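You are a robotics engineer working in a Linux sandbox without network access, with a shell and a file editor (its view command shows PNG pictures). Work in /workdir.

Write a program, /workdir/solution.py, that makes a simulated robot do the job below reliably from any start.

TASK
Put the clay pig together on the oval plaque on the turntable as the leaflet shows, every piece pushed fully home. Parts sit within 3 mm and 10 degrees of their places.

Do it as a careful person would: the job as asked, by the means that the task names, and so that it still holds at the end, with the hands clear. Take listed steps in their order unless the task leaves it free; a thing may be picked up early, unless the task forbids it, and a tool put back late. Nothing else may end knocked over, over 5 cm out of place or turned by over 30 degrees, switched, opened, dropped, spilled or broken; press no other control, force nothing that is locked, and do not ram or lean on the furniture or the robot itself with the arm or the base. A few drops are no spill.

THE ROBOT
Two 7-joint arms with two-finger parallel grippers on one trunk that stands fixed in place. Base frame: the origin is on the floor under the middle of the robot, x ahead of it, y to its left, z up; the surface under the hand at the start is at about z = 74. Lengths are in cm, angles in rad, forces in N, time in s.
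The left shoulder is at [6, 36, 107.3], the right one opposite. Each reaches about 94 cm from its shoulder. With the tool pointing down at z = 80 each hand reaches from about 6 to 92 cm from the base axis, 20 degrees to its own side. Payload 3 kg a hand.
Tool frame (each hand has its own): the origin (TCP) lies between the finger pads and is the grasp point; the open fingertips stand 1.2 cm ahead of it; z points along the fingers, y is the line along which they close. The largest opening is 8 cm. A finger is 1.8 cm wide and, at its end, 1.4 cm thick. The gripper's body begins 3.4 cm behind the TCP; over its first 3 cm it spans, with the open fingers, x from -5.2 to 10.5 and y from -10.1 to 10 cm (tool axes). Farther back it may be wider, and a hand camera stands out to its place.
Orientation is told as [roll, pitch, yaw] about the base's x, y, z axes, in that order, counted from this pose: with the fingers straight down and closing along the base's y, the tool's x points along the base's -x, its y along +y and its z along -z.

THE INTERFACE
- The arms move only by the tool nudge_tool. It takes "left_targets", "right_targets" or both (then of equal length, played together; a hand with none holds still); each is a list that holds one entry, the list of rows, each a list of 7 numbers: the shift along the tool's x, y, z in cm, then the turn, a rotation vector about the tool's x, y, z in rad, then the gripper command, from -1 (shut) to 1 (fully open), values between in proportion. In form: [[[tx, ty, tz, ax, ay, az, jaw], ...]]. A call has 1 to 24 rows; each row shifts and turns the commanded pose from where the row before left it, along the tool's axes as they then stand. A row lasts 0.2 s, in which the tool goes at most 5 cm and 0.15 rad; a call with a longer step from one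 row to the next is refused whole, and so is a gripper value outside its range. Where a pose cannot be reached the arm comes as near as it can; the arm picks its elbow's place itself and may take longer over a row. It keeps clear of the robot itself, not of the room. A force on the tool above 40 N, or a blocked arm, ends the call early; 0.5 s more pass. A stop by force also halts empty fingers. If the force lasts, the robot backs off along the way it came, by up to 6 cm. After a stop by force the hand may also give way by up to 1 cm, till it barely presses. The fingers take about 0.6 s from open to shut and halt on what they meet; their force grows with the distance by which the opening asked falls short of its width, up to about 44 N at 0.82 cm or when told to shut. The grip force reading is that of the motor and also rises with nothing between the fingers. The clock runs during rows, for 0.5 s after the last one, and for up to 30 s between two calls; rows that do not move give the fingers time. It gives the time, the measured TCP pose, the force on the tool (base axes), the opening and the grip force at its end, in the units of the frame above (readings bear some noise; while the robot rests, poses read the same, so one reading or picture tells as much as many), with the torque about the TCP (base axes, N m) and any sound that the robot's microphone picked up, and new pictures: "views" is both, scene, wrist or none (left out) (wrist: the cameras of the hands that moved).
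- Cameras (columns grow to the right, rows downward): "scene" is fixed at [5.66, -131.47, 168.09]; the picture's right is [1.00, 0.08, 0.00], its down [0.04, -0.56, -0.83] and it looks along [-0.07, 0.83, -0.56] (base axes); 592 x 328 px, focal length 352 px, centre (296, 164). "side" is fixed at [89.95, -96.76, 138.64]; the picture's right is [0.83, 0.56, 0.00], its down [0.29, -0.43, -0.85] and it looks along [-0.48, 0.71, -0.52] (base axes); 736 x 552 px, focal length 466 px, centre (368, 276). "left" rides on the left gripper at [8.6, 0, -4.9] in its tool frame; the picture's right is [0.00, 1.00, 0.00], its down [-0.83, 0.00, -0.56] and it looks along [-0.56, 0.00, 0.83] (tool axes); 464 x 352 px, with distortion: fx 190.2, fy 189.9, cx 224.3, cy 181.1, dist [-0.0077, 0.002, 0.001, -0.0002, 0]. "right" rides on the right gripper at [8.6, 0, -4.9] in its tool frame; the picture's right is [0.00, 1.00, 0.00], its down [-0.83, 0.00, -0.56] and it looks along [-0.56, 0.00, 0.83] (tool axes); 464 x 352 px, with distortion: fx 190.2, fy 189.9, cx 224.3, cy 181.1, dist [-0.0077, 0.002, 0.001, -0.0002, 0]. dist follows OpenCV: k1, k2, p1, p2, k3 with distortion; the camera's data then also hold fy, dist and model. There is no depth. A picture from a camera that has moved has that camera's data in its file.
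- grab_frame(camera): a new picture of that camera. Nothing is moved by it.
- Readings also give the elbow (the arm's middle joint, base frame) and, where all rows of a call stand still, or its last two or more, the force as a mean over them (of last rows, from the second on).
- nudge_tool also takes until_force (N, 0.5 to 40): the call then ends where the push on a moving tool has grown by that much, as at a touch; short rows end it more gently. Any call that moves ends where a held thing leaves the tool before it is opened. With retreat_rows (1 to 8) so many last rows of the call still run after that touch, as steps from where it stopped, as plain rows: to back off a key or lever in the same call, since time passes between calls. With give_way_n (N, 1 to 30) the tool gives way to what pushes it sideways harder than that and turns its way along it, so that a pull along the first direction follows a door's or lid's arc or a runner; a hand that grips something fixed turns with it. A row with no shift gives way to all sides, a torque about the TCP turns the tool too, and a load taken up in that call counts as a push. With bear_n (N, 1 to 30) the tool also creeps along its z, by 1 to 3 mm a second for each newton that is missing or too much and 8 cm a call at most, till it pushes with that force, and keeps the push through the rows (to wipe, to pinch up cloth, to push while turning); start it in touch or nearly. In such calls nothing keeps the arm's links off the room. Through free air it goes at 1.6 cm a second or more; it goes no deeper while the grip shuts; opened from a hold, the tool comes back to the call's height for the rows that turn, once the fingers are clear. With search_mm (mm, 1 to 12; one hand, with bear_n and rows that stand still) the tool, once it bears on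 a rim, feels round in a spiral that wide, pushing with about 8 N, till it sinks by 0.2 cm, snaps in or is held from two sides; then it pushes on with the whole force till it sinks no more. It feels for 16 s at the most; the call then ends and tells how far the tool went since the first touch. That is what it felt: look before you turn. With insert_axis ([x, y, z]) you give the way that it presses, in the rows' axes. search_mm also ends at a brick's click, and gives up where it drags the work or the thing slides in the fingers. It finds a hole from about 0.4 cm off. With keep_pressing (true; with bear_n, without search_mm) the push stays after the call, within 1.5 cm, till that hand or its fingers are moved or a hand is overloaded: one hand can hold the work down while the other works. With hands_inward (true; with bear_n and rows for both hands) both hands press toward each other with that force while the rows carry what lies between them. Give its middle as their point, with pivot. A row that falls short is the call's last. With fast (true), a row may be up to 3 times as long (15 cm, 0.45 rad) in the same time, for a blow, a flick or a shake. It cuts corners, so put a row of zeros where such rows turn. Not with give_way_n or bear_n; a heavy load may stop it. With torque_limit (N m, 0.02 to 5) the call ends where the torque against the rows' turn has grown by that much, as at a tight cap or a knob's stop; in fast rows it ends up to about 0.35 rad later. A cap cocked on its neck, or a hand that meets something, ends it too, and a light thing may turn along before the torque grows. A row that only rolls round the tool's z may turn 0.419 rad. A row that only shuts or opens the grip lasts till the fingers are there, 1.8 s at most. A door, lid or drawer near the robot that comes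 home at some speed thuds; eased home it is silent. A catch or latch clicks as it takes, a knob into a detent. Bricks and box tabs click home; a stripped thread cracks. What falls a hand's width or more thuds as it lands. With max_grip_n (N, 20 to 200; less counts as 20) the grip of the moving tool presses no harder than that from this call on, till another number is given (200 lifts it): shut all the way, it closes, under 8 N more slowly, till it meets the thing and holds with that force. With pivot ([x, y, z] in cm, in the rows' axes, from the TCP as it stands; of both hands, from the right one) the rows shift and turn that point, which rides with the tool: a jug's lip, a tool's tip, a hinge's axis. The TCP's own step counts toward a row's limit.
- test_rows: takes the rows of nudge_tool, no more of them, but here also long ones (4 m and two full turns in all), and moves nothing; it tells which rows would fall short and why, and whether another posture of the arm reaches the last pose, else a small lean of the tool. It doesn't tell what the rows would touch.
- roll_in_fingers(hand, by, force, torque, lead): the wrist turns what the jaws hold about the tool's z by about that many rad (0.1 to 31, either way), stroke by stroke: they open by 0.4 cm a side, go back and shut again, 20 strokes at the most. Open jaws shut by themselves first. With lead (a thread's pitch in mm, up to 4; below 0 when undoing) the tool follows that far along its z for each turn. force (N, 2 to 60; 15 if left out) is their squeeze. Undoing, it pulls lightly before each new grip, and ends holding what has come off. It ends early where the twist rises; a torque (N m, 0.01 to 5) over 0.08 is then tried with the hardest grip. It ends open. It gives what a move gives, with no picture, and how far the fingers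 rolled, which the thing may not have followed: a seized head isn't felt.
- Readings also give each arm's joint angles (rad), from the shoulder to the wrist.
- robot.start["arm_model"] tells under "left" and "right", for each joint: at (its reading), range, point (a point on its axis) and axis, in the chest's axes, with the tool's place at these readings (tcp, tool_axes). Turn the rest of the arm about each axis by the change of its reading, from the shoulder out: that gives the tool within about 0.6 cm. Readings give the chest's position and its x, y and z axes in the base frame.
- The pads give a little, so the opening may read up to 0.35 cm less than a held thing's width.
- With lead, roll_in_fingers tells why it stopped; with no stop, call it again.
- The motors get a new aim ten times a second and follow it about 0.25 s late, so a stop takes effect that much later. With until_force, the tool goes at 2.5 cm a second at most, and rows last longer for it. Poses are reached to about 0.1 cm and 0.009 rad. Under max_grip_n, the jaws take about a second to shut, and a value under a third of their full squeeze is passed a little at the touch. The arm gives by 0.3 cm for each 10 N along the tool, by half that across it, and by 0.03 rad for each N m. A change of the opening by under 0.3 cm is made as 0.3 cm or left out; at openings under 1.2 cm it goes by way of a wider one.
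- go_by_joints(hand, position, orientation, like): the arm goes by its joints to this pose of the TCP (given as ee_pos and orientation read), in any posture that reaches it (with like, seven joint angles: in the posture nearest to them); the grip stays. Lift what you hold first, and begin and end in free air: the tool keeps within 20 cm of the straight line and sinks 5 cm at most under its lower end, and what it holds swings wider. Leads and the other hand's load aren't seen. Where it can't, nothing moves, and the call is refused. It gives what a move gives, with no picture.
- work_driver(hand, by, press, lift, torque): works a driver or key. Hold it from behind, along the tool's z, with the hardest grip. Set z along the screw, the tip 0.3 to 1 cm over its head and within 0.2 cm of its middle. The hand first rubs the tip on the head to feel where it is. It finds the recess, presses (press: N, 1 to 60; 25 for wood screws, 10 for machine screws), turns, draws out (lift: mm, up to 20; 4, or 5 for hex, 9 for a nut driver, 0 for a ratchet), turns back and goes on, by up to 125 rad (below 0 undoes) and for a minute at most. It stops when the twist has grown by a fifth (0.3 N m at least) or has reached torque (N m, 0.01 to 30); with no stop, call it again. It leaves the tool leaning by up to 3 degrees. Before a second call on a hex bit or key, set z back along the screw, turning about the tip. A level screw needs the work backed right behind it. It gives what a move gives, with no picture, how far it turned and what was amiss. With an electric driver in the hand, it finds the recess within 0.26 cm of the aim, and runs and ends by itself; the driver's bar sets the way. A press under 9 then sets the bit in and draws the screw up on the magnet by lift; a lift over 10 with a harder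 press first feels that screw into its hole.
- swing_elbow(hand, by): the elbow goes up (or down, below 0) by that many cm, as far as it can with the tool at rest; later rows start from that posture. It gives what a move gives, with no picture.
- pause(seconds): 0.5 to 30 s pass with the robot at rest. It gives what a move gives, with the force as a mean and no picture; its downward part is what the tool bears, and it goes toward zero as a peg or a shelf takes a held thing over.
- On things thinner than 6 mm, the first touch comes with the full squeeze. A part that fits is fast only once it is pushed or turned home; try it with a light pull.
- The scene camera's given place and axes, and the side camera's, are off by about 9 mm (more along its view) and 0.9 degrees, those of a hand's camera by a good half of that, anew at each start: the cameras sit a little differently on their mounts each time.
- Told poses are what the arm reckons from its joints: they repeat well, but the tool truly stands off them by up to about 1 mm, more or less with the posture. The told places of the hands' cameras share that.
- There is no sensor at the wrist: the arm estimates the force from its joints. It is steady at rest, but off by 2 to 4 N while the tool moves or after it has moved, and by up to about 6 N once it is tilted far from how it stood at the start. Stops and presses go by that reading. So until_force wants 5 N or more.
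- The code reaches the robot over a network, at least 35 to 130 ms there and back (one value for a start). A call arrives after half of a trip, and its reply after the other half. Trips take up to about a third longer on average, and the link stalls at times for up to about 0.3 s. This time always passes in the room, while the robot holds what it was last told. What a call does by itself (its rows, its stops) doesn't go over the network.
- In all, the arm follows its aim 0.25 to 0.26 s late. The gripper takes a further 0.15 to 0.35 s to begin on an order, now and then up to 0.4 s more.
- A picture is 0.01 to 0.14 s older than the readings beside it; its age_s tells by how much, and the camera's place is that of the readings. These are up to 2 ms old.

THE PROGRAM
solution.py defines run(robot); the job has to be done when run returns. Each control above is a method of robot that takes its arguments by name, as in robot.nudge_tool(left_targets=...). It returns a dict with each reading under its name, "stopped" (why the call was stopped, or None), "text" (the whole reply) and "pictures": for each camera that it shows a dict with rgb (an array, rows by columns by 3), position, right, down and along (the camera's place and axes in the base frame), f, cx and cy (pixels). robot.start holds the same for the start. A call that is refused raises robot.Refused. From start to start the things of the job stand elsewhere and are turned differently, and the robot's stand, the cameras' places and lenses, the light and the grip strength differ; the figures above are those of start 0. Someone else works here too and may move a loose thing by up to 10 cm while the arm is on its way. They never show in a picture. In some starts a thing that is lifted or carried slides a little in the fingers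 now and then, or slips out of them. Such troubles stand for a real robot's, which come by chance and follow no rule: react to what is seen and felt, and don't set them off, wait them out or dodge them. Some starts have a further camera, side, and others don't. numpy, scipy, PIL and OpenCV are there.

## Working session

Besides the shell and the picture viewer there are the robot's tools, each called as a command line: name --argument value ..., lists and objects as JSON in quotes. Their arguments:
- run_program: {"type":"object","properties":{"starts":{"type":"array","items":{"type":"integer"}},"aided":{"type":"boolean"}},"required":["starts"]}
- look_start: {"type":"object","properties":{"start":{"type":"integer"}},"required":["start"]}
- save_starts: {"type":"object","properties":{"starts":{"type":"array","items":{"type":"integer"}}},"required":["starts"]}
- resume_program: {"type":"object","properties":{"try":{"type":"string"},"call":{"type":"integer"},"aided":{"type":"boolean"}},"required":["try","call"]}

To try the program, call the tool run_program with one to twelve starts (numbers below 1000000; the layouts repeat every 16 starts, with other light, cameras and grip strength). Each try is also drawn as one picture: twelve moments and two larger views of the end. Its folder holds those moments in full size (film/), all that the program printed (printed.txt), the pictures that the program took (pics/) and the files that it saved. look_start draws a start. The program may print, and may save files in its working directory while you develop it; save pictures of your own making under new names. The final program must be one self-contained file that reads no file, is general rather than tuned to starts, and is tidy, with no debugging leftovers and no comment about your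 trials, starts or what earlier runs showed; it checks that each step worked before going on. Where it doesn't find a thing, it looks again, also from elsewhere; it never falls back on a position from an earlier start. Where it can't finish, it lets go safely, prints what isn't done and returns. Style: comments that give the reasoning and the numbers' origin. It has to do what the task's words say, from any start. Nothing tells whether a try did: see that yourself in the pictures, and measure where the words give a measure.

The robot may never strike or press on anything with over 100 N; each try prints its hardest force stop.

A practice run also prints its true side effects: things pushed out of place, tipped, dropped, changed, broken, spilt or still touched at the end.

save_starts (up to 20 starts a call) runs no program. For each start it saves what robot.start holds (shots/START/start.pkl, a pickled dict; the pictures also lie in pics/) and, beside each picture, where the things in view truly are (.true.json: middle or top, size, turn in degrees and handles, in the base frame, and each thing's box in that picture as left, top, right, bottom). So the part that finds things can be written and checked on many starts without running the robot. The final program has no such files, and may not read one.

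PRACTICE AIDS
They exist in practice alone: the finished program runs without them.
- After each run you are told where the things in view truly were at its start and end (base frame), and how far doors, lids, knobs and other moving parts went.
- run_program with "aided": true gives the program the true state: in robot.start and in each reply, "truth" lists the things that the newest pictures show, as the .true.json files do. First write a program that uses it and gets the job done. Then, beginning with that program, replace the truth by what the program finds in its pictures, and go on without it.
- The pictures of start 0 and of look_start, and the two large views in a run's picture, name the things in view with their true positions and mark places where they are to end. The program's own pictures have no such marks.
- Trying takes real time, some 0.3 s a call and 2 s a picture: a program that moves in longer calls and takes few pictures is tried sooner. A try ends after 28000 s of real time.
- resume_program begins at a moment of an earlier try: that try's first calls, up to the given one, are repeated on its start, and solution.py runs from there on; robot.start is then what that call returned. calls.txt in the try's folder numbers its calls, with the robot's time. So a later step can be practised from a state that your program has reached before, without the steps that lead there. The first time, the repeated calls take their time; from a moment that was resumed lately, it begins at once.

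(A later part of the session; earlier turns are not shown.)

```bash
cd /workdir && sed -n 420,502p src/n_work.py && cat src/x_run.py && cat src/e_view.py
```

```text
            return self.find_pig(other(hand) if hand else HANDS[0])
        if self.lost_near is not None:
            near, self.lost_near = self.lost_near, None
            return self.search(near, 11)
        if self.proofs and self.proofs[0] in self.seated:
            return self.prove(self.proofs.pop())
        if hand:
            wanted = index is not None and rig.load[hand].kind == STEPS[index][0] and not self.regrip
            reach = wanted and plan_seat(rig, hand, self.goal(index))
            return self.seat(hand, index, reach) if reach else self.lay_down(hand)
        if not self.slid and np.linalg.norm(room.way_back()) > 2 and plan_push(rig, room.way_back()):
            return self.push_turntable(room.way_back())
        if self.spin_back(20 * DEG):
            return None
        if index is None:
            return self.look_over()
        parts = [part for part in room.loose if part.kind == STEPS[index][0]]
        if not parts:
            return self.hunt()
        for part in parts:
            if part not in self.inspected:
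                self.inspect(part)
                self.inspected.append(part)
        self.hunts = 0
        plans = filter(None, (plan_move(rig, part, self.goal(index)) for part in parts))
        plan = min(plans, key=lambda plan: plan.cost, default=None)
        if not plan:
            return self.make_room(index, parts)
        better = plan.cost > AWKWARD and self.tries[index] < 4 and plan_shift(rig, plan.part, self.goal(index))
        return self.shift(better) if better and max(better.cost, better.seat.onward + 1) < plan.cost else self.fetch(plan)

    def hunt(self):
        """Looks for a part that has got lost, on the plate and on the table by turns. True once that is hopeless."""
        self.hunts += 1
        if self.hunts > 6:
            return True
        return self.search_plate() if self.hunts % 2 else self.find_parts(self.survey(again=True))

    def look_over(self):
        """A last look at the whole pig from both sides. True if all is in its place."""
        views = []
        for hand in HANDS:
            self.rig.park(other(hand))
            views += self.view_pig(hand)
        fit([self.room.plaque], views, self.room.furniture(), [ON_THE_PLATE], (8, 4, 2), riders=self.room.built)
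        for index, part in list(self.seated.items()):
            yes, no = colour_votes(part, views, self.beside(part), self.room.meets_table)
            if no > max(yes, 12):
                self.check(index, views)
        return True

    def undone(self):
        return [index for index in range(len(STEPS)) if index not in self.seated]

    def work(self):
        self.find_furniture()
        tries = self.tries
        while True:
            index = min(self.undone(), default=None)
            tries[index] += 1
            if tries[index] > TRIES:
                return
            self.rig.daring = 0.1 * (tries[index] > CAREFUL_TRIES)
            if tries[index] % 12 == 0:      # something has been taken for what it is not: begin afresh
                self.room.loose.clear()
            try:
                if self.advance(index) is True:
                    return
            except Setback as setback:
                print(f"Step {len(self.seated) + 1}: {setback}.")
                self.lost_near = setback.near if setback.near is not None else self.lost_near

    def finish(self):
        """Puts down what is still held and takes the hands clear."""
        for _ in range(3 if self.room else 0):
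            with contextlib.suppress(Setback):
                if self.holder():
                    self.lay_down(self.holder())
                for hand in HANDS:
                    self.rig.park(hand)
                return



def run(robot):
    job = Job(Rig(robot))
    try:
        job.work()
    except Setback as setback:
        print(f"Cannot begin: {setback}.")
    finally:
        job.finish()
        undone = [STEPS[index][0] for index in job.undone()]
        print("Not on the pig: " + ", ".join(undone) + "." if undone else "The pig is together.")
# ----------------------------------------------------------------------------------------------
# Pictures, and fitting shapes to their edges
# ----------------------------------------------------------------------------------------------
FINEST = 12.0               # px to the cm; finer pixels tell no more, since the shapes are only good to 0.4 mm


def step(x):
    return 0.5 + 0.5 * np.tanh(x)


class View:
    """A hand camera's picture. Colours are told by ratios, which shade leaves alone: warmth,
    log(R / B), is 0.6 on the wood and 0.1 on the clay; redness is 0 on both and 0.27 on red parts."""

    def __init__(self, picture, hand, T, balance=(1, 1, 1)):
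        self.hand, self.T = hand, T
        self.focal = np.array([picture["f"], picture.get("fy", picture["f"])])
        self.centre = np.array([picture["cx"], picture["cy"]])
        self.dist = np.array(picture.get("dist", np.zeros(5)), float)
        self.rgb = picture["rgb"] * np.array(balance, np.float32)
        self.size = np.array(self.rgb.shape[1::-1])
        self.screens = []           # the fingers: things that hide others in this picture only

    def project(self, points, T=None):
        """Pixels of points given in the base frame, or in a frame with the pose T."""
        p = place(inverse(self.T) if T is None else inverse(self.T) @ T, points)
        return self.pixels(p)

    def pixels(self, p):
        depth = np.maximum(p[..., 2], 0.5)
        x, y = p[..., 0] / depth, p[..., 1] / depth
        k1, k2, p1, p2, k3 = self.dist
        r = np.minimum(x * x + y * y, 4)
        grow = 1 + r * (k1 + r * (k2 + r * k3))
        return np.stack([x * grow + 2 * p1 * x * y + p2 * (r + 2 * x * x),
                         y * grow + p1 * (r + 2 * y * y) + 2 * p2 * x * y], -1) * self.focal + self.centre

    def rays(self, pixels):
        flat = (pixels - self.centre) / self.focal
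        for _ in range(2):
            flat = flat + (pixels - self.pixels(np.c_[flat, np.ones(len(flat))])) / self.focal
        return unit(np.c_[flat, np.ones(len(flat))] @ self.T[:3, :3].T)

    def holds(self, pixels, border=2):
        return np.all((pixels > border) & (pixels < self.size - 1 - border), -1)

    def coarse_pixels(self):
        return grid(*[np.arange(1.5, n, 4) for n in self.size[::-1]])[:, ::-1]

    def spread_least(self, values):
        """Values at the coarse pixels as a picture, in which each pixel gets the least of those round it."""
        coarse = values.reshape(-1, len(np.arange(1.5, self.size[0], 4))).astype(np.float32)
        return cv2.resize(cv2.erode(coarse, np.ones((3, 3))), tuple(self.size))

    def covered(self, things):
        """A mask of the pixels that the things and the fingers fill, with a margin."""
        hit = first_hits(self.screens + list(things), self.T[:3, 3], self.rays(self.coarse_pixels()))[0]
        return self.spread_least(np.isinf(hit)) < 0.2

    def scale(self, point):
        """Pixels to the cm at that point."""
        return self.focal[0] / np.linalg.norm(point - self.T[:3, 3], axis=-1)

    def sample(self, pixels, image=None):
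        flat = pixels.reshape(-1, 2).astype(np.float32)
        image = self.rgb if image is None else image
        if not len(flat):
            return np.zeros(pixels.shape[:-1] + image.shape[2:])
        out = [cv2.remap(image, flat[None, i:i + 30000], None, cv2.INTER_LINEAR,
                         borderMode=cv2.BORDER_REPLICATE)[0] for i in range(0, len(flat), 30000)]
        return np.concatenate(out).reshape(pixels.shape[:-1] + image.shape[2:])


def tones(rgb):
    """Lightness, warmth and redness. The 6 keeps the grain of dark pixels out of the ratios."""
    r, g, b = np.moveaxis(np.log(rgb + 6), -1, 0)
    return (r + g + b) / 3, r - b, (r - g) - 0.62 * (g - b)


def looks_like(colour, light, warmth, redness):
    if colour in ("clay", "white", "cream", "paper"):
        return step((0.38 - warmth) / 0.07) * step((0.14 - redness) / 0.05)
    if colour == "red":
        return step((redness - 0.13) / 0.05)
    if colour == "wood":
        return step((warmth - 0.27) / 0.08) * step((0.15 - redness) / 0.05)
    return np.ones_like(light)


def first_hits(things, origin, rays, but=None):
    """For each ray the distance to the first solid that it meets, and that solid's colour."""
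    distance, colour = np.full(len(rays), np.inf), np.full(len(rays), "", "U5")
    for thing in things:
        own, own_rays = place(inverse(thing.T), origin), rays @ thing.T[:3, :3]
        for solid in thing.solids:
            if but is None or thing is not but[0] or solid is not but[1]:
                t = solid.entry(own, own_rays)
                colour[t < distance] = solid.colour
                distance = np.minimum(distance, t)
    return distance, colour


def unhidden(camera, points, things):
    rays = points - camera[:3, 3]
    return first_hits(things, camera[:3, 3], unit(rays))[0] > np.linalg.norm(rays, axis=1) - 0.2


def outline(view, thing, others, spacing=2.0):
    """The thing's edges as they should show: points in its own frame, the outward direction in the
    picture, and the colour inside. Hidden edges are left out, and those against the same colour; only
    a dowel on the block is told by its shading."""
    points, normals, colours = [np.zeros((0, 3))], [np.zeros((0, 2))], []
    eye = view.T[:3, 3]
    around = [thing] + view.screens + list(others)
    for solid in thing.solids:
        seen = place(inverse(view.T) @ thing.T, solid.points)
        uv = view.pixels(seen)
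        if solid.colour == "vague" or seen[:, 2].min() < 1 or np.any(uv.max(0) < 0) or np.any(uv.min(0) > view.size):
            continue
        ring = cv2.convexHull(uv.astype(np.float32), returnPoints=False).ravel()
        ring = np.r_[ring, ring[0]]
        length = np.r_[0, np.cumsum(np.linalg.norm(np.diff(uv[ring], axis=0), axis=1))]
        if length[-1] < 5:
            continue
        count = int(np.clip(length[-1] / spacing, 8, 110))
        s = (np.arange(count) + 0.5) * length[-1] / count
        ahead, behind = (np.c_[[np.interp((s + d) % length[-1], length, c) for c in uv[ring].T]].T
                         for d in (0.7, -0.7))
        normal = unit((ahead - behind) @ [[0, -1], [1, 0]])
        own = np.c_[[np.interp(s, length, c) for c in solid.points[ring].T]].T
        world, pixels = place(thing.T, own), view.project(own, thing.T)
        keep = view.holds(pixels, 3)
        if not keep.any():
            continue
        own, normal, world, pixels = own[keep], normal[keep], world[keep], pixels[keep]
        far = np.linalg.norm(world - eye, axis=1)
        distance, colour = first_hits(around, eye, view.rays(np.r_[pixels, pixels + 1.5 * normal]), (thing, solid))
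        (on, beside), behind = distance.reshape(2, -1), colour[len(own):]
        keep = (on > far - 0.04) & (beside > far - 0.6) & ((behind != solid.colour) | (solid.colour == "wood"))
        points.append(own[keep])
        normals.append(normal[keep])
        colours += [solid.colour] * keep.sum()
    return np.concatenate(points), np.concatenate(normals), np.array(colours, "U5")


def find_edges(view, pixels, normals, colours, reach):
    """For each expected edge point: how many pixels outward the edge really is, and a weight."""
    offsets = np.arange(-np.ceil(reach) - 2, np.ceil(reach) + 2.1, 0.5)
    line = pixels[:, None] + offsets[:, None] * normals[:, None]
    beside = 0.7 * normals[:, None] @ [[0, -1], [1, 0]]
    rgb = (view.sample(line - beside) + view.sample(line + beside)) / 2
    tone = np.stack(tones(rgb), -1)
    inner, change = tone[:, 1:-7], tone[:, 6:-2] - tone[:, 2:-6]
    strength = np.linalg.norm(change * [0.8, 1.6, 3.0], axis=-1)
    for colour in set(colours):
        rows = colours == colour
        if colour == "dark":
            strength[rows] = np.maximum(change[rows, :, 0], 0)
        else:
            strength[rows] *= looks_like(colour, *np.moveaxis(inner[rows], -1, 0))
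    best = np.argmax(strength * np.exp(-0.5 * (offsets[4:-4] / reach) ** 2), 1)
    rows = np.arange(len(pixels))
    # The edge lies where the colour is halfway between those 2 px to either side.
    window = rgb[rows[:, None], best[:, None] + np.arange(9)]
    span = window[:, :2].mean(1) - window[:, -2:].mean(1)
    share = np.einsum("nsc,nc->ns", window - window[:, -2:].mean(1)[:, None], span)
    share /= np.maximum(np.sum(span ** 2, 1), 1)[:, None]
    fine = np.clip(0.5 * share[:, 1:-1].sum(1) - 1.75, -1, 1)
    return offsets[4:-4][best] + fine, step((strength[rows, best] - 0.16) / 0.06)


def match_edges(view, thing, others, reach):
    """The thing's outline points, their outward directions, where the edges are and their weights."""
    points, normals, colours = outline(view, thing, others)
    if not len(points):
        return points, normals, normals, np.zeros(0)
    pixels = view.project(points, thing.T)
    offsets, weights = find_edges(view, pixels, normals, colours, reach)
    return points, normals, pixels + offsets[:, None] * normals, weights


def belief(shift, swing, axes=np.eye(3)):
    """The weight of a first guess, from its spread along (cm) and about (rad) three axes."""
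    both = np.kron(np.eye(2), axes)
    return both @ np.diag(1 / np.r_[np.broadcast_to(shift, 3), np.broadcast_to(swing, 3)] ** 2) @ both.T


def middle(thing):
    return place(thing.T, thing.solids[0].middle)


def fit(things, views, others, beliefs, reaches=(4, 2.5, 1.5), mount_belief=None, riders=()):
    """Moves the things till their outlines lie on the pictures' edges, looking as many pixels to
    either side as each of reaches says. Riders move with the first thing. With mount_belief the
    cameras' seats on their hands are corrected too. Returns, for each thing, how many outline
    points found their edge, of how many."""
    mounts = HANDS * (mount_belief is not None)
    weight = linalg.block_diag(*beliefs, *[mount_belief] * len(mounts))
    moved = np.zeros(len(weight))
    members = list(enumerate(things)) + [(0, rider) for rider in riders]
    around = [thing for _, thing in members] + list(others)
    for reach in reaches:
        matches = [(i, thing, view, *match_edges(view, thing, [t for t in around if t is not thing], reach))
                   for i, thing in members for view in views]
        for _ in range(4):
            normal, pull, tally = weight.copy(), -weight @ moved, np.zeros((len(things), 2))
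            pivots = [middle(thing) for thing in things]
            for i, thing, view, points, normals, edges, trust in matches:
                world = place(thing.T, points)
                p = place(inverse(view.T), world)
                miss = np.sum((edges - view.pixels(p)) * normals, 1)
                slope = normals * view.focal / p[:, 2:]
                slope = np.c_[slope, -np.sum(slope * p[:, :2], 1) / p[:, 2]]
                in_base = slope @ view.T[:3, :3].T
                rows = np.zeros((len(p), len(weight) // 6, 6))
                rows[:, i] = np.c_[in_base, np.cross(world - pivots[i], in_base)]
                if mounts:
                    rows[:, len(things) + mounts.index(view.hand)] = -np.c_[slope, np.cross(p, slope)]
                rows = rows.reshape(len(p), len(weight))
                # Wrong edges are many pixels off and right ones a fraction of one.
                scale = view.scale(pivots[i])
                w = trust / (1 + (miss / (0.4 * reach)) ** 2) / (1 + (scale / FINEST) ** 3)
                # The shapes' 0.4 mm, and 0.3 px for blur and shade, may make a whole outline too large or too small.
                swell = rows.T @ w / (w.sum() + 1 / (0.3 ** 2 + (0.04 * scale) ** 2))
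                normal += rows.T @ (w[:, None] * (rows - swell))
                pull += rows.T @ (w * miss) - swell * (w @ miss)
                tally[i] += np.sum(trust * np.exp(-0.5 * (miss / 0.8) ** 2)), len(miss)
            change = np.linalg.solve(normal, pull).reshape(-1, 6)
            moved += change.ravel()
            for i, thing in members:
                thing.T = pose(turn(change[i, 3:]), pivots[i] + change[i, :3]) @ shifted(thing.T, -pivots[i])
            for view in views if mounts else ():
                d = change[len(things) + mounts.index(view.hand)]
                view.T = view.T @ pose(turn(d[3:]), d[:3])
    return tally


def refit(thing, views, others, weight, moves=(), good=0.7, riders=()):
    """Fits the thing from where it is thought to be, and, unless that share of its outline then lies
    on edges, also after each of the moves (shift and turn about its middle). Returns the best share,
    which a short outline cannot make large, and the number of outline points."""
    start, pivot, results = thing.T, middle(thing), []
    for move in np.r_[np.zeros((1, 6)), np.reshape(moves, (-1, 6))]:
        carry([thing, *riders], pose(turn(move[3:]), pivot + move[:3]) @ shifted(start, -pivot))
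        found, count = fit([thing], views, others, [weight], (5, 2.5, 1.5), riders=riders)[0]
        results.append((found / (count + 10) - 0.04 * move.any(), count, thing.T))
        if results[0][0] > good:
            break
    share, count, best = max(results, key=lambda result: result[0])
    carry([thing, *riders], best)
    return share, count


def colour_votes(thing, views, others, table):
    """A test that needs no edges. Of the pixels well inside the thing in which something of another
    colour would show without it (a hole, a peg, the table), how many show it and how many do not."""
    solid, votes = thing.solids[0], np.zeros(2)
    core = Thing("", [Solid(solid.middle + (solid.points - solid.middle) * 0.75, solid.colour)], thing.T)
    for view in views:
        rim, eye = view.project(core.solids[0].points, thing.T), view.T[:3, 3]
        stride = max(1.0, view.scale(middle(thing)) / FINEST)
        pixels = grid(*[np.arange(max(a, 3), min(b, size - 4), stride) for a, b, size in zip(rim.min(0), rim.max(0), view.size)])
        if not len(pixels):
            continue
        rays = view.rays(pixels)
        far, behind = first_hits(view.screens + list(others), eye, rays)
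        inside = (first_hits([core], eye, rays)[0] < far) & (first_hits([thing], eye, rays)[1] == solid.colour)
        behind[(behind == "") & table(eye, rays)] = "wood"
        pale = np.isin(behind, ("clay", "cream", "white"))
        telling = inside & (np.isin(behind, ("wood", "dark", "red")) if solid.colour == "clay" else pale)
        if telling.any():
            light, *tint = tones(view.sample(pixels))
            like = looks_like(solid.colour, light, *tint)
            like *= np.where(behind == "dark", step((light - np.median(light[inside]) + 0.4) / 0.1), 1)
            votes += like[telling].sum(), (1 - like[telling]).sum()
    return votes
```

```bash
cd /workdir && cat src/h_plan.py
```

```text
# ----------------------------------------------------------------------------------------------
# Choosing grips
# ----------------------------------------------------------------------------------------------
PAD_MIDDLE = 0.35           # along the tool's z: a pad runs from 0.5 cm behind the TCP to the tip
SLACKS = (1.6, 0.7)         # how much wider than a part the fingers open: with room, and without
PUSH_OPENING = 5.0          # two fingers that far apart push the plate without spinning it
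PUSH_PLAY = 0.6             # between them and its rim as they come down
SPIN_OPENING = 1.5          # of the fingers that turn the plate by its top
STAND_OFF = 2.0             # from a seat's entry to the first touch
LET_GO = 0.8                # how much wider than a part the fingers open to let go of it
AWKWARD = 12.5              # a plan that costs more hangs on the pads' edges: better to shift the part first
TIPS_OVER = 35 * DEG        # a part that is let go no further than this off a way of lying falls into it


@dataclass
class Reach:
    """A tool pose, the pose from which a straight move leads there, and the posture at that one."""
    T: np.ndarray
    entry: np.ndarray
    q: np.ndarray
    opening: float
    run: np.ndarray         # the postures on the way in
    cost: float
    onward: float = 0       # for a place to rest: the cost of taking the part on from there


def grip_styles(upright, contacts, leans):
    """Grips from tool axes [azimuth] and the points midway between the two contacts. A style is a
    lean about the closing line and the spot on the pads that meets the contacts. Returns the tool's
    poses [style, azimuth] and a cost to each style that grows as the spot nears the pad's edge."""
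    spots = [(0, PAD_MIDDLE), (0, 0.62), (0, 0.8), (0.3, 0.62), (-0.3, 0.62), (0.52, 0.82), (-0.52, 0.82)]
    lean, u, w = np.array([(a * DEG, *spot) for a in leans for spot in spots]).T
    rot = upright @ about(1, lean)[:, None]
    tools = pose(rot, contacts - (rot @ np.c_[u, 0 * u, w][:, None, :, None])[..., 0])
    edge = np.minimum(0.9 - np.abs(u), 1.2 - w)
    return tools, (4 * (0.85 - edge) + 0.5 * np.abs(lean) + np.abs(u))[:, None]


def square_grips(kind):
    """Grips for fitting a part, in its own frame: the fingers close across its axis, at its waist.
    Returns the tool's poses [style, azimuth], the width at each azimuth and the costs."""
    size = KINDS[kind]
    azimuths = np.arange(0, 360, 10 if size.width == size.depth else 90) * DEG      # an oval only square
    leans = np.arange(-60, 61, 7.5) if size.width > 5 else np.arange(-172.5, 181, 7.5)
    tools, cost = grip_styles(about(2, azimuths + np.pi / 2) @ TOOL_DOWN, size.waist * EZ, leans)
    # Farther out it holds less well, but the fingers clear the pig better; over the hat, they clear the ears.
    outs = [0, 0.45, 0.85][:1 + (size.stroke == DOWEL) + (kind == "hat")]
    tools = np.concatenate([shifted(tools, out * EZ) for out in outs])
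    cost = np.concatenate([cost + 4.4 * out for out in outs])
    widths = np.hypot(size.width * np.cos(azimuths), size.depth * np.sin(azimuths))
    return tools, widths, cost + (widths > size.width + 0.1) * 2.0


def carrying_grips(part):
    """Grips that only have to carry a part, in the base frame: any two opposite spots of its clay, or
    of the whole of it, will do if the line between them is within the pads' friction (25 degrees)."""
    azimuth, slope = grid(np.arange(0, 360, 10), [0, -20, 20]).T * DEG
    upright = np.tile(about(2, azimuth + np.arctan2(part.T[1, 2], part.T[0, 2])) @ about(0, slope) @ TOOL_DOWN, (2, 1, 1))
    closing, ends = upright[:, :, 1], []
    whole = place(part.T, np.concatenate([solid.points for solid in part.solids]))
    for sign in (1, -1):
        along = sign * closing @ whole.T
        along[:len(slope), len(part.solids[0].points):] = -np.inf
        weights = np.exp((along - along.max(1, keepdims=True)) / 0.02)
        ends.append(weights @ whole / weights.sum(1, keepdims=True))
    skew = angle_between(ends[0] - ends[1], closing)
    keep = skew < 25 * DEG
    keep[len(slope):] &= np.linalg.norm(np.subtract(*np.split(ends[0] - ends[1], 2)), axis=1) > 0.1
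    first, second = ends[0][keep], ends[1][keep]
    tools, cost = grip_styles(upright[keep], (first + second) / 2, np.arange(-45, 46, 9))
    widths = np.ceil(np.sum((first - second) * closing[keep], 1) * 10) / 10
    # Taken end to end, a part tends to swing round till it lies across the fingers.
    cost = cost + 12 * skew[keep] + 3 * np.abs(np.tile(slope, 2)[keep]) + 2.5 * (widths - widths.min())
    for end in (first, second):
        x, _, z = np.moveaxis((inverse(tools) @ np.c_[end, np.ones(len(end))][..., None])[..., :3, 0], -1, 0)
        cost[(np.abs(x) > 0.8) | (z > 1.05) | (z < -0.4)] = np.inf
    for column, width in enumerate(widths):         # nor may the dowel be in the fingers' way
        cost[clearance_to(part, tools[:, column], width + 0.3) < 0, column] = np.inf
    return tools, widths, cost


def tightness(clearance):
    """The cost of passing that near to something."""
    return np.where(clearance > 0.05, 4 * np.exp(-np.maximum(clearance, 0) / 0.35), np.inf)


def clearances(room, tools, gaps, but=()):
    """Room.clearance for a table of poses with an opening to each column."""
    out = np.zeros(tools.shape[:2])
    for gap in np.unique(gaps.round(2)):
        columns = gaps.round(2) == gap
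        some = tools[:, columns].reshape(-1, 4, 4)
        rough = room.distance(place(some, gripper_skin(gap)[::23])).min(1)
        rough[rough > 0] = room.clearance(some[rough > 0], gap, but, floor=0)
        out[:, columns] = rough.reshape(len(tools), -1)
    return out


def posture_costs(arm, tools, wanted):
    """How awkward the best posture is for each of the wanted poses; infinite for the rest."""
    out = np.full(wanted.shape, np.inf)
    for index in zip(*np.nonzero(wanted)):
        q = arm.postures(tools[index], 40)
        if len(q):
            out[index] = arm.awkwardness(q).min()
    return out


def find_reach(rig, hand, T, ways, opening, but=(), daring=0):
    """The best way in to the pose T, of the given shifts from it; None if none is free."""
    arm, shares = rig.arms[hand], np.array([1, 0.7, 0.4, 0.2, 0])[:, None]
    lines = [pose(T[:3, :3], T[:3, 3] + shares * by) for by in ways]
    room = np.array([rig.room.clearance(line, opening, but) for line in lines]) + daring
    costs = tightness(room).mean(1) + tightness(room[:, 0] - 0.6)
    for i in np.argsort(costs)[:np.isfinite(costs).sum()]:
        choice = rig.postures(hand, lines[i][0])
        for q in choice[::max(1, len(choice) // 8)][:5]:
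            run = arm.follow(q, lines[i])
            if run is not None and rig.arm_clearance(hand, run).min() > 0:
                return Reach(T, lines[i][0], q, opening, run, costs[i] + arm.awkwardness(run).max())
    return None


def ways_from_table(T):
    """Up, back along the fingers, between these two, or along the pads."""
    back, along = -T[:3, 2], T[:3, 0]
    return [5.5 * unit(by) for by in (EZ, back, EZ + back, back + 0.5 * along, back - 0.5 * along) if unit(by)[2] > 0.4]


def pick_costs(room, part, tools, widths):
    """For a table of grips on a part that lies in the room: their costs, and how wide to open."""
    by_slack = np.array([tightness(clearances(room, tools, widths + slack, [part])) + 0.8 * i
                         for i, slack in enumerate(SLACKS)])
    # As they close, the fingers must not catch on the edge of the board or the block, which are loose.
    for column, width in enumerate(widths):
        tips = gripper_skin(width)[:2 * len(FINGER_SKIN)]
        by_slack[:, room.distance(place(tools[:, column], tips[tips[:, 2] > 0])).min(1) < 0.05, column] = np.inf
    return by_slack.min(0), np.minimum(widths + np.take(SLACKS, by_slack.argmin(0)), WIDEST)


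@dataclass
class Plan:
    hand: str
    part: Thing
    pick: Reach
    seat: Reach
    width: float
    cost: float


def seating_grips(rig, part, goal):
    """Those of the square grips with which the hand has room at the goal, and the cost of that room."""
    grips, widths, grip_cost = square_grips(part.kind)
    seat_cost = tightness(clearances(rig.room, goal @ grips, widths + LET_GO, [part]) + rig.daring)
    styles = np.isfinite(seat_cost).any(1)
    return grips[styles], widths, grip_cost[styles], seat_cost[styles]


def plan_move(rig, part, goal, choice=None):
    """The cheapest way to pick the part up and set it down at the goal with one grip, or None."""
    size, room = KINDS[part.kind], rig.room
    grips, widths, grip_cost, seat_cost = choice or seating_grips(rig, part, goal)
    if not len(grips):
        return None
    picks, seats = part.T @ grips, goal @ grips
    pick_cost, openings = pick_costs(room, part, picks, widths)
    pick_cost += grip_cost
    # From one azimuth at the pick, the part's symmetry leads to these at the seat.
    count = len(widths)
    offsets = np.arange(0, count, count // (size.turns or count))
    partners = (np.arange(count)[:, None] + offsets) % count
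    seat_wanted = np.isfinite(seat_cost) & np.isfinite(pick_cost)[:, partners].any(2)
    pick_wanted = np.isfinite(pick_cost) & np.isfinite(seat_cost)[:, partners].any(2)
    options = []
    for hand in HANDS:
        first = pick_cost + posture_costs(rig.arms[hand], picks, pick_wanted)
        second = seat_cost + posture_costs(rig.arms[hand], seats, seat_wanted)
        total = first[:, :, None] + second[:, partners]
        options += [(total[s, a, k], hand, s, a, partners[a, k]) for s, a, k in np.argwhere(np.isfinite(total))]
    best, picked, seated = None, {}, {}
    for rough, hand, s, a, b in sorted(options):
        if best is not None and (rough > best.cost or len(picked) + len(seated) > 40):
            break
        if (hand, s, a) not in picked:
            picked[hand, s, a] = find_reach(rig, hand, picks[s, a], ways_from_table(picks[s, a]), openings[s, a], [part])
        if picked[hand, s, a] and (hand, s, b) not in seated:
            seated[hand, s, b] = find_reach(rig, hand, seats[s, b], [(size.stroke + STAND_OFF) * goal[:3, 2]],
                                            widths[b] + LET_GO, [part], rig.daring)
        pick, seat = picked[hand, s, a], seated.get((hand, s, b))
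        if pick and seat:
            cost = max(rough, pick.cost + seat.cost + pick_cost[s, a] + seat_cost[s, b])
            if best is None or cost < best.cost:
                best = Plan(hand, part, pick, seat, widths[a], cost)
    return best


def plan_seat(rig, hand, goal):
    """The best way to the goal for the part that the hand holds, as it now lies in the fingers. That is
    1 mm off the plan, or so, which the gripper's boxes have to spare."""
    load, opening, daring = rig.load[hand], rig.gap(hand) + LET_GO, rig.daring + 0.1
    size, ways = KINDS[load.kind], []
    tools = (goal @ pose(about(2, np.linspace(0, 2 * np.pi, size.turns or 36, endpoint=False))) @ inverse(load.T))[None]
    costs = tightness(clearances(rig.room, tools, np.full(tools.shape[1], opening)) + daring)
    costs = (costs + posture_costs(rig.arms[hand], tools, np.isfinite(costs)) + 0.3 * turn_between(tools, rig.tool(hand)))[0]
    for i in np.argsort(costs)[:np.isfinite(costs).sum()]:
        reach = find_reach(rig, hand, tools[0, i], [(size.stroke + STAND_OFF) * goal[:3, 2]], opening, (), daring)
        ways += [(reach.cost + costs[i], reach)] if reach else []
        if len(ways) > 3:
            break
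    return min(ways, key=lambda way: way[0])[1] if ways else None


def plan_twist(rig, part, angle):
    """A grip on a seated part from which the hand can turn it by that angle about its axis, or None.
    The plan's second reach is where the turn ends."""
    grips, widths, costs = square_grips(part.kind)
    tools = part.T @ pose(about(2, np.linspace(0, angle, 4)))[:, None, None] @ grips
    for stage in tools:
        costs = costs + tightness(clearances(rig.room, stage, widths + LET_GO, [part])) / 2
    options = []
    for hand in HANDS:
        total = costs + posture_costs(rig.arms[hand], tools[0], np.isfinite(costs))
        options += [(total[s, a], hand, s, a) for s, a in np.argwhere(np.isfinite(total))]
    for cost, hand, s, a in sorted(options)[:30]:
        reaches = [find_reach(rig, hand, T, [(DOWEL + STAND_OFF) * part.T[:3, 2]], widths[a] + LET_GO, [part])
                   for T in tools[[0, -1], s, a]]
        run = rig.arms[hand].follow(reaches[0].run[-1], tools[:, s, a]) if all(reaches) else None
        if run is not None and rig.arm_clearance(hand, run).min() > 0:
            return Plan(hand, part, *reaches, widths[a], cost)
    return None


def unhandiness(kind, rot):
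    """How far parts with these axes are from lying in the handiest way; an oval's long axis also has to be level."""
    size = KINDS[kind]
    off = np.abs(np.arccos(np.clip(rot[..., 2, 2], -1, 1)) - size.tilts[0] * DEG)
    return off + (size.width != size.depth) * np.abs(np.arcsin(np.clip(rot[..., 2, size.long_axis], -1, 1)))


def free_spots(room, part):
    """Level places on the table, the board or the block with room all round, and their costs."""
    spots = grid(np.arange(TABLE_FRONT + 9, TABLE_BACK - 9, 2.0), np.arange(TABLE_END + 9, 44, 2.0), [0])
    spots[:, :2] += room.centre
    spots[:, 2] = room.floor(spots)
    spots = spots[(room.floor(spots, 4) == room.floor(spots, -4)) & (room.distance(spots + 6 * EZ) > 4.5)]
    gaps = [room.beyond_plate(spots - share * room.way_back()) - 2 for share in (0, 0.5, 1)]
    gaps += [np.linalg.norm(spots - middle(thing), axis=1) - thing.solids[0].radius
             for thing in room.loose if thing is not part]
    gap = np.min(gaps, 0) - part.solids[0].radius
    costs = 6 * np.exp(-gap / 3) + np.linalg.norm(spots - middle(part), axis=1) / 15
    costs += 1.5 * (spots[:, 2] == BLOCK_Z) * (KINDS[part.kind].stroke == DOWEL)    # a dowel does not show on the block
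    return spots[gap > 2], costs[gap > 2]


def settled(room, kind, T):
    """A part that is let go in the pose T, once it has tipped into the nearest way of lying. In doubt, by up
    to 10 degrees, that is not the handiest one."""
    size, centre, tilt = KINDS[kind], SHAPES[kind][0].middle, angle_between(T[:3, 2], EZ) / DEG
    rest = min(size.tilts, key=lambda way: abs(way - tilt) + 20 * (way == size.tilts[0]))
    rot = turn(unit(np.cross(EZ, T[:3, 2]) + 1e-6 * EX) * (rest - tilt) * DEG) @ T[:3, :3]
    if size.width != size.depth and 0 < rest < 180:     # an oval rolls onto its flatter side
        rot = rot @ about(2, wrap(2 * np.arctan2(rot[2, 1], rot[2, 0]) + np.pi * (1 - size.long_axis)) / 2)
    part = thing_at(kind, pose(rot, place(T, centre) - rot @ centre))
    part.T[2, 3] += room.floor(middle(part)) - place(part.T, skin(part))[:, 2].min()
    return part


def onward_cost(rig, part, goal, choice):
    """Of taking the part to the goal as it lies; if it lies badly, nothing so long as it can be tipped a good way back."""
    off = unhandiness(part.kind, part.T[:3, :3])
    if off < TIPS_OVER:
        plan = plan_move(rig, part, goal, choice)
        return plan.cost if plan else np.inf
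    plan = plan_shift(rig, part)
    left = unhandiness(part.kind, (plan.seat.T @ inverse(plan.pick.T) @ part.T)[:3, :3]) if plan else off
    return 0 if left < off - 60 * DEG else np.inf


def find_rest(rig, hand, part, held, rot, opening, goal=None):
    """A way to put down the part, which has the pose held in the tool's frame, on a free spot, with
    the tool's axes rot but turned about the vertical; if it can be, so that it can go on to the goal.
    Each turn is tried low down and on the block, beside which the palm can get lower than the part."""
    room, lies, found = rig.room, part.T, []
    spots, costs = free_spots(room, part)
    costs = costs + rig.dice.uniform(0, 40 * rig.daring, len(costs))
    order = np.argsort(costs)
    order = np.r_[order[spots[order, 2] != BLOCK_Z][:54:3], order[spots[order, 2] == BLOCK_Z][:14:2]]
    if not len(order):
        return None
    spots, rots = spots[order], about(2, np.arange(0, 360, 30) * DEG) @ rot
    points = place(pose(rots) @ held, skin(part))
    lowest = np.minimum(points[..., 2].min(1), (gripper_skin(opening) @ rot[2]).min() - 0.12)
    tools = pose(rots, spots[:, None] - np.c_[points.mean(1)[:, :2], lowest])
    costs = costs[order, None] + tightness(clearances(room, tools, np.full(len(rots), opening), [part]))
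    costs += posture_costs(rig.arms[hand], tools, np.isfinite(costs))
    levels = [np.where((spots[:, 2:] == BLOCK_Z) == raised, costs, np.inf) for raised in (False, True)]
    options = sorted((cost, level[:, i].argmin(), i) for level in levels for i, cost in enumerate(level.min(0)) if cost < np.inf)
    choice = goal is not None and seating_grips(rig, part, goal)
    for _, spot, i in options:
        reach = find_reach(rig, hand, tools[spot, i], [5 * EZ], opening, [part])
        if reach and choice:
            part.T = settled(room, part.kind, reach.T @ held).T
            reach.onward, part.T = onward_cost(rig, part, goal, choice), lies
        if reach and reach.onward < AWKWARD:
            return reach
        found += [reach] if reach else []
    return min(found, key=lambda reach: reach.onward, default=None)


def tippings(kind, tools, held, opening):
    """For grips on a part, which has the poses held in the tools' frames: the tools' axes after the
    turn about the closing line that best lays it on a top, and how unhandy it then is."""
    leans = np.arange(-99, 100, 4.5) * DEG
    rot = tools[:, None, :3, :3] @ about(1, leans)
    points = np.concatenate([solid.points for solid in SHAPES[kind]])[::3]
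    lowest = (rot[..., 2, :] @ np.swapaxes(place(held, points), 1, 2)).min(-1)
    drop = lowest - (rot[..., 2, :] @ gripper_skin(opening).T).min(-1) + 0.12      # where the hand lands first
    cost = unhandiness(kind, rot @ held[:, None, :3, :3]) + 0.05 * np.abs(leans) + (drop > 0) * (1.5 + 5 * drop)
    return rot[np.arange(len(rot)), cost.argmin(1)], cost.min(1)


def plan_shift(rig, part, goal=None):
    """A way to move the part to a free spot, turned as far toward its handiest way of lying as the
    hand can turn without touching the top; None if there is none."""
    tools, widths, grip_cost = carrying_grips(part)
    costs, openings = pick_costs(rig.room, part, tools, widths)
    options = np.argwhere(np.isfinite(costs + grip_cost))
    costs, helds = (costs + grip_cost)[tuple(options.T)], inverse(tools[tuple(options.T)]) @ part.T
    rots = np.zeros((len(options), 3, 3))
    for some in np.array_split(np.arange(len(options)), len(options) // 100 + 1) if len(options) else ():
        rots[some], unhandy = tippings(part.kind, tools[tuple(options[some].T)], helds[some], widths.max() + LET_GO)
        costs[some] += 12 * unhandy
    hands = sorted(HANDS, key=lambda hand: np.linalg.norm(rig.arms[hand].shoulder - middle(part)))
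    tries = 0
    for i in np.argsort(costs)[:min(600, np.isfinite(costs).sum())]:
        s, a = options[i]
        for hand in hands:
            if tries < 6 and len(rig.postures(hand, tools[s, a])):
                pick = find_reach(rig, hand, tools[s, a], ways_from_table(tools[s, a]), openings[s, a], [part])
                rest = pick and find_rest(rig, hand, part, helds[i], rots[i], widths[a] + LET_GO, goal)
                tries += bool(pick)
                if rest:
                    return Plan(hand, part, pick, rest, widths[a], costs[i])
    return None


def plan_push(rig, by):
    """A push on the plate's rim that slides the turntable by that much: the hand and its reach.
    None if there is none, or if something stands in the turntable's way."""
    room, pushes, steps = rig.room, [], np.linspace(0.25, 1, 4)[:, None] * by
    points = np.concatenate([place(thing.T, skin(thing)) for thing in room.loose + [room.block]])
    under = (PLATE_RADIUS - FOOT_RADIUS) * (points[:, 2] < PLATE_Z - PLATE_THICKNESS - 0.3)
    if (room.beyond_plate(points - steps[:, None]) + under).min() < 1:
        return None
    for hand, half_turn, lean in itertools.product(HANDS, (0, np.pi), (0, -13, 13, -26, 26)):
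        rot = about(2, np.arctan2(by[1], by[0])) @ about(1, lean * DEG) @ about(2, half_turn) @ TOOL_DOWN
        line = pose(rot, room.turntable.T[:3, 3] - 0.4 * EZ - np.arange(14, 19, 0.1)[:, None] * unit(by))
        fingers = place(line, gripper_skin(PUSH_OPENING)[:2 * len(FINGER_SKIN)])
        T = line[np.argmax(room.distance(fingers).min(1) > PUSH_PLAY - 0.2)]
        reach, tools = find_reach(rig, hand, T, [4 * EZ], PUSH_OPENING), pose(rot, T[:3, 3] + steps)
        run = reach and rig.arms[hand].follow(reach.run[-1], tools)
        gaps = []
        for tool, q, part_way in zip(tools, run, steps) if run is not None else ():
            room.slide_turntable(part_way)
            gaps += [room.clearance(tool[None], PUSH_OPENING)[0], rig.arm_clearance(hand, q[None])[0]]
            room.slide_turntable(-part_way)
        if gaps and min(gaps) > 0.2:
            pushes.append((reach.cost + abs(lean) / 15, hand, reach))
    return min(pushes, key=lambda push: push[0])[1:] if pushes else None


def plan_spin(rig, angle):
    """A fingertip's way on the plate, just inside its rim and with the camera outward, that turns the plate
    by that angle: the hand, its reach and the poses on the arc. None if there is none."""
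    room, spins = rig.room, []
    for hand, azimuth in itertools.product(HANDS, np.arange(90, 271, 22.5) * DEG):
        turns = about(2, azimuth + np.linspace(0, angle, int(abs(angle) / 0.1) + 2))
        tools = pose(turns @ about(2, np.pi) @ TOOL_DOWN, room.turntable.T[:3, 3] + turns @ (PLATE_RADIUS - 2, 0, 1.6))
        reach = find_reach(rig, hand, tools[0], [4 * EZ], SPIN_OPENING)
        run = reach and rig.arms[hand].follow(reach.run[-1], tools)
        if (run is not None and rig.arm_clearance(hand, run).min() > 0.2
                and room.clearance(tools, SPIN_OPENING, room.built).min() > 0.2):
            spins.append((reach.cost + rig.arms[hand].awkwardness(run).max(), hand, reach, tools))
    return min(spins, key=lambda spin: spin[0])[1:] if spins else None


def plan_slide(rig, part):
    """The plate overhangs the board, and the palm cannot get down beside it. This finds a short slide of
    the turntable that frees the part, leaves its foot on the board and can be undone."""
    room, options = rig.room, []
    slides = grid([-7.5, -4, 0, 4, 7.5], [-14, -10, -7, -4, 0, 4, 7, 10, 14], [0]) + room.way_back()
    for by in sorted(slides, key=np.linalg.norm):
        length = np.linalg.norm(by)
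        if options and length > options[0][2] + 3:
            break
        if length < 2 or by @ (middle(part) - room.turntable.T[:3, 3]) > 0 or not plan_push(rig, by):
            continue
        room.slide_turntable(by)
        loose, room.loose = room.loose, [part]
        plan = plan_shift(rig, part)
        room.loose = [thing for thing in loose if thing is not part]
        if plan and (np.linalg.norm(room.way_back()) < 2 or plan_push(rig, room.way_back())):
            options.append((plan.cost + 2 * plan.pick.cost + length / 2, by, length))
        room.loose = loose
        room.slide_turntable(-by)
    return min(options, key=lambda option: option[0])[1] if options else None
```

```bash
cd /workdir && cat dev/t_load.py dev/t_entry.py dev/s_entry.py dev/t_kind.py; cat dev/env.py | head -120
```

```text
# t_load RUN call... : the gauge_load at/before each call, before and after, with truth
exec(open('/workdir/dev/env.py').read())
def case(run,n):
    job=job_at(run,n,tag='load');m=job.rig.robot.n;rig=job.rig;hand=[h for h in HANDS if rig.load[h]][0];V=[]
    while job.rp.calls[m-len(V)][0]=='grab_frame' and len(V)<2: V.insert(0,view_at(job,m-len(V)))
    rig.read=read_at(job.rp,m);return job,hand,V
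if __name__=='__main__':
    run=sys.argv[1];ims=[]
    for n in map(int,sys.argv[2:]):
        job,hand,V=case(run,n);p0=job.held(hand);job.gauge_load(hand,V,0.1 if len(V)==1 else 1);p1=job.held(hand);P(n,err(job,p0),err(job,p1),job.load_shows)
        for v in V:
            X=middle(p0);ims+=[overlay(v,[],2.8,X,300),overlay(v,[p0],2.8,X,300),overlay(v,[p1],2.8,X,300)]
    sheet(ims,3)
# t_entry [kinds] : entry gauges against the truth
exec(open('/workdir/dev/env.py').read())
C=pickle.load(open('/tmp/cases.pkl','rb'));RP={}
def build(c):
    run,m,kind,st,tr=c
    if run not in RP: RP.clear();rp=Replay(run);RP[run]=(rp,Job(Rig(Wrap(rp))))
    rp,job=RP[run];thaw(job,pickle.loads(pickle.dumps(st)));job.rp=rp;V=[view_at(job,k) for k in(m-1,m)];return job,job.holder(),V
def miss(job,hand,tr):
    p=job.held(hand);t=min(tr,key=lambda t:np.linalg.norm(t['centre']-middle(p)));zc=t['size'][2]/2-(1.2 if p.kind in('arm','ear','snout','tail','hat') else 0)
    return (place(p.T,zc*EZ)-t['centre'])*10
def shares(job,hand,V):
    p=job.held(hand);return [fit([thing_at(p.kind,p.T)],[v],job.beside(p),[belief(.001,.0001)],(1.5,))[0] for v in V]
if __name__=='__main__':
    for c in C:
        if sys.argv[1:] and c[2] not in sys.argv[1:]: continue
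        job,hand,V=build(c);e0=miss(job,hand,c[4]);t=time.process_time();job.gauge_load(hand,V,1);t=time.process_time()-t;e=miss(job,hand,c[4])
        P(c[0][:3],c[0][9:],c[1],c[2],f'{np.linalg.norm(e0):.1f} {np.linalg.norm(e):.1f}',job.load_shows,' '.join(f'{a/(b+5):.2f}/{b:.0f}' for a,b in shares(job,hand,V)),f'{t:.1f}s')
import numpy as np,collections,sys
R=collections.defaultdict(list)
for l in open(sys.argv[1]):
    w=l.split();R[w[3]].append([float(w[5]),*map(float,w[7].split('/')),*map(float,w[8].split('/'))])
    if float(w[5])>2.2 or w[6]=='False' or float(w[4])>4: print(l.strip())
for k,v in R.items():
    v=np.array(v);print(k,'err',np.percentile(v[:,0],[50,90]).round(1),'own',np.percentile(v[:,1],[0,10,50]).round(2),'other',np.percentile(v[:,3],[0,5,10,50]).round(2),'n',np.percentile(v[:,4],[0,10,50]))
# t_kind GLOB : at each inspection of a dowelled clay part, its share as each kind
exec(open('/workdir/dev/env.py').read())
import re
K=('ear','tail','arm','snout')
for d in sorted(sum([glob.glob('/workdir/runs/'+g) for g in sys.argv[1:]],[])):
    run=d.split('/')[-1];n=0;I=[];cur=None;step0=0
    for l in open(d+'/log.txt'):
        s=l.strip()
        if s[:1]=='#': n=int(s[1:].split()[0])
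        elif s.startswith('== '): step0=int(s.split()[5])
        elif s.startswith('-- inspect'): cur=(step0,n,s.split("'")[1])
        elif cur and s.startswith(('confirm','Step')):
            if cur[2] in K: I.append((*cur,n))
            cur=None
    for a,n0,kind,n1 in I:
        job=job_at(run,a,tag='advance');V=[view_at(job,m) for m in range(n0+1,n1+1) if job.rp.calls[m][0]=='grab_frame']
        if len(V)<2: continue
        c=[p for p in job.room.loose if p.kind==kind];p=max(c,key=lambda p:min(v.scale(middle(p))*v.holds(v.project(middle(p))) for v in V[:2]));s0=job.match(p,V[:2])[0]
        tr=[t for v in V for t in v.truth if np.linalg.norm(middle(t)-middle(p))<1.6];tk=min(tr,key=lambda t:np.linalg.norm(middle(t)-middle(p))).kind if tr else '?'
        if s0>.66 and tk==kind: P(run[:3],run[9:],a,kind,tk,f'{s0:.2f} sure');continue
        out=[];job.room.loose.remove(p);c=time.process_time()
        for k in K:
            R=recognise(job.room,V,[k],middle(p)-(4,4,3),middle(p)+4,list(job.room.loose))+[thing_at(k,shifted(T,np.r_[middle(p)[:2],job.room.floor(middle(p))])) for T in rests(k)]
            out.append(f'{k}:{max(job.match(r,V,ALL_ROUND)[0] for r in R):.2f}')
        P(run[:3],run[9:],a,kind,tk,f'{s0:.2f} v{len(V)}',*out,f'{time.process_time()-c:.0f}s')
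import glob,sys
for f in sorted(glob.glob('/workdir/src/[a-w]_*.py')): exec(compile(open(f).read(),f,'exec'))
exec(open('/workdir/dev/y_base.py').read());exec(open('/workdir/dev/fake.py').read())
def sheet(ims,cols,name='/workdir/v/a.png'):
    ims=[np.clip(i,0,255).astype(np.uint8) for i in ims];ims=[i if i.ndim==3 else np.dstack([i]*3) for i in ims]
    while len(ims)%cols: ims.append(ims[0]*0)
    cv2.imwrite(name,np.vstack([np.hstack(ims[i:i+cols]) for i in range(0,len(ims),cols)])[:,:,::-1])
def overlay(view,things,half=None,X=None,n=260,extra=(),img=None):
    src=np.clip(view.rgb if img is None else img,0,255).astype(np.uint8)
    if X is None: A=np.eye(3)[:2];im=src.copy()
    else:
        c=view.project(np.array([X],float))[0];r=half*view.focal[0]/place(inverse(view.T),np.array(X,float))[2];k=n/2/r
        A=np.array([[k,0,n/2-k*c[0]],[0,k,n/2-k*c[1]]]);im=cv2.warpAffine(src,A,(n,n),flags=cv2.INTER_CUBIC)
    for t in things:
        p,nn,col=outline(view,t,[o for o in list(things)+list(extra) if o is not t])
        for u in (view.project(p,t.T)@A[:,:2].T+A[:,2]) if len(p) else []: cv2.circle(im,tuple((u*8).round().astype(int)),6,(0,255,0),-1,cv2.LINE_AA,3)
    return im
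CAM=pose(np.array([[0,1,0],[-np.cos(.597),0,-np.sin(.597)],[-np.sin(.597),0,np.cos(.597)]]).T,[8.6,0,-4.9])
def load_views(run,s,tags=None):
    rig=Rig(Fake(s%16));S=rig.read;V=[]
    if s>=16:
        P={h:{**json.load(open(f'/workdir/runs/{run}/pics/000_{h}.json')),'rgb':cv2.imread(f'/workdir/runs/{run}/pics/000_{h}.png')[:,:,::-1]} for h in HANDS}
        rig.read={**S,'pictures':P}
    E=Eyes(rig);V=list(E.first) if s<16 else []
    for e in pickle.load(open(f'/workdir/runs/{run}/log.pkl','rb')):
        if tags and e['tag'] not in tags: continue
        h=e['hand'];rig.read=e['read'];V.append(E.view(h,e['pic']));V[-1].tag=e['tag'];V[-1].truth=e.get('truth')
    return V
def true_calibrate(V,s):
    R=true_room(s);th=[R.turntable,R.block,R.plaque]
    fit(th,V,[R.leaflet],[belief(.02,.001)]*3,(10,6,3,2,1.5),MOUNT_BELIEF);return R
yaw=lambda T:round(np.degrees(np.arctan2(T[1,0],T[0,0])),1)
def tape_job(run,upto=10**9):
    "job with furniture settled and all views of a tape"
    rp=Replay(run);job=Job(Rig(Wrap(rp)));job.find_furniture();V=list(job.eyes.first)
    for n,(name,k,r) in enumerate(rp.calls[:upto]):
        if name=='grab_frame':
            job.rp=rp;V.append(view_at(job,n))
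    job.settle_furniture(V);return job,V
exec(open('/workdir/dev/z_trace.py').read())
def states(run):
    out=[]
    with open(f'/workdir/runs/{run}/states.pkl','rb') as f:
        try:
            while True: out.append(pickle.load(f))
        except EOFError: return out
def read_at(rp,n): return [c[2] for c in rp.calls[:n+1] if 'left_orientation' in c[2]][-1]
def job_at(run,n,fake=False,tag=None):
    "the job as it was at the last snapshot at or before call n; replays from there, or moves a stand-in"
    run=glob.glob(f'/workdir/runs/*{run}')[-1].split('/')[-1]
    m,tag,S=[s for s in states(run) if s[0]<=n and tag in(None,s[1])][-1];rp=Replay(run);w=Wrap(rp);job=Job(Rig(w));thaw(job,S);rp.n=w.n=m;job.rig.read=read_at(rp,m);job.rp=rp
    for k in range(m+1): w.truth=rp.calls[k][2].get('truth') or w.truth
    if fake:
        fk=Fake(0);fk.q={h:job.rig.joints(h) for h in HANDS};fk.g={h:job.rig.gap(h) for h in HANDS};fk.width=lambda h:fk.g[h] if job.rig.load[h] else 0;w.r=fk
    return job
def view_at(job,n):
    name,k,_=job.rp.calls[n];job.rig.read=read_at(job.rp,n);v=job.eyes.view(k['camera'],job.rp.reply(n)['pictures'][k['camera']]);v.n=n;v.truth=[true_thing(x) for x in job.rp.calls[n][2].get('truth') or [] if x['name'] in NAMES];return v
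```

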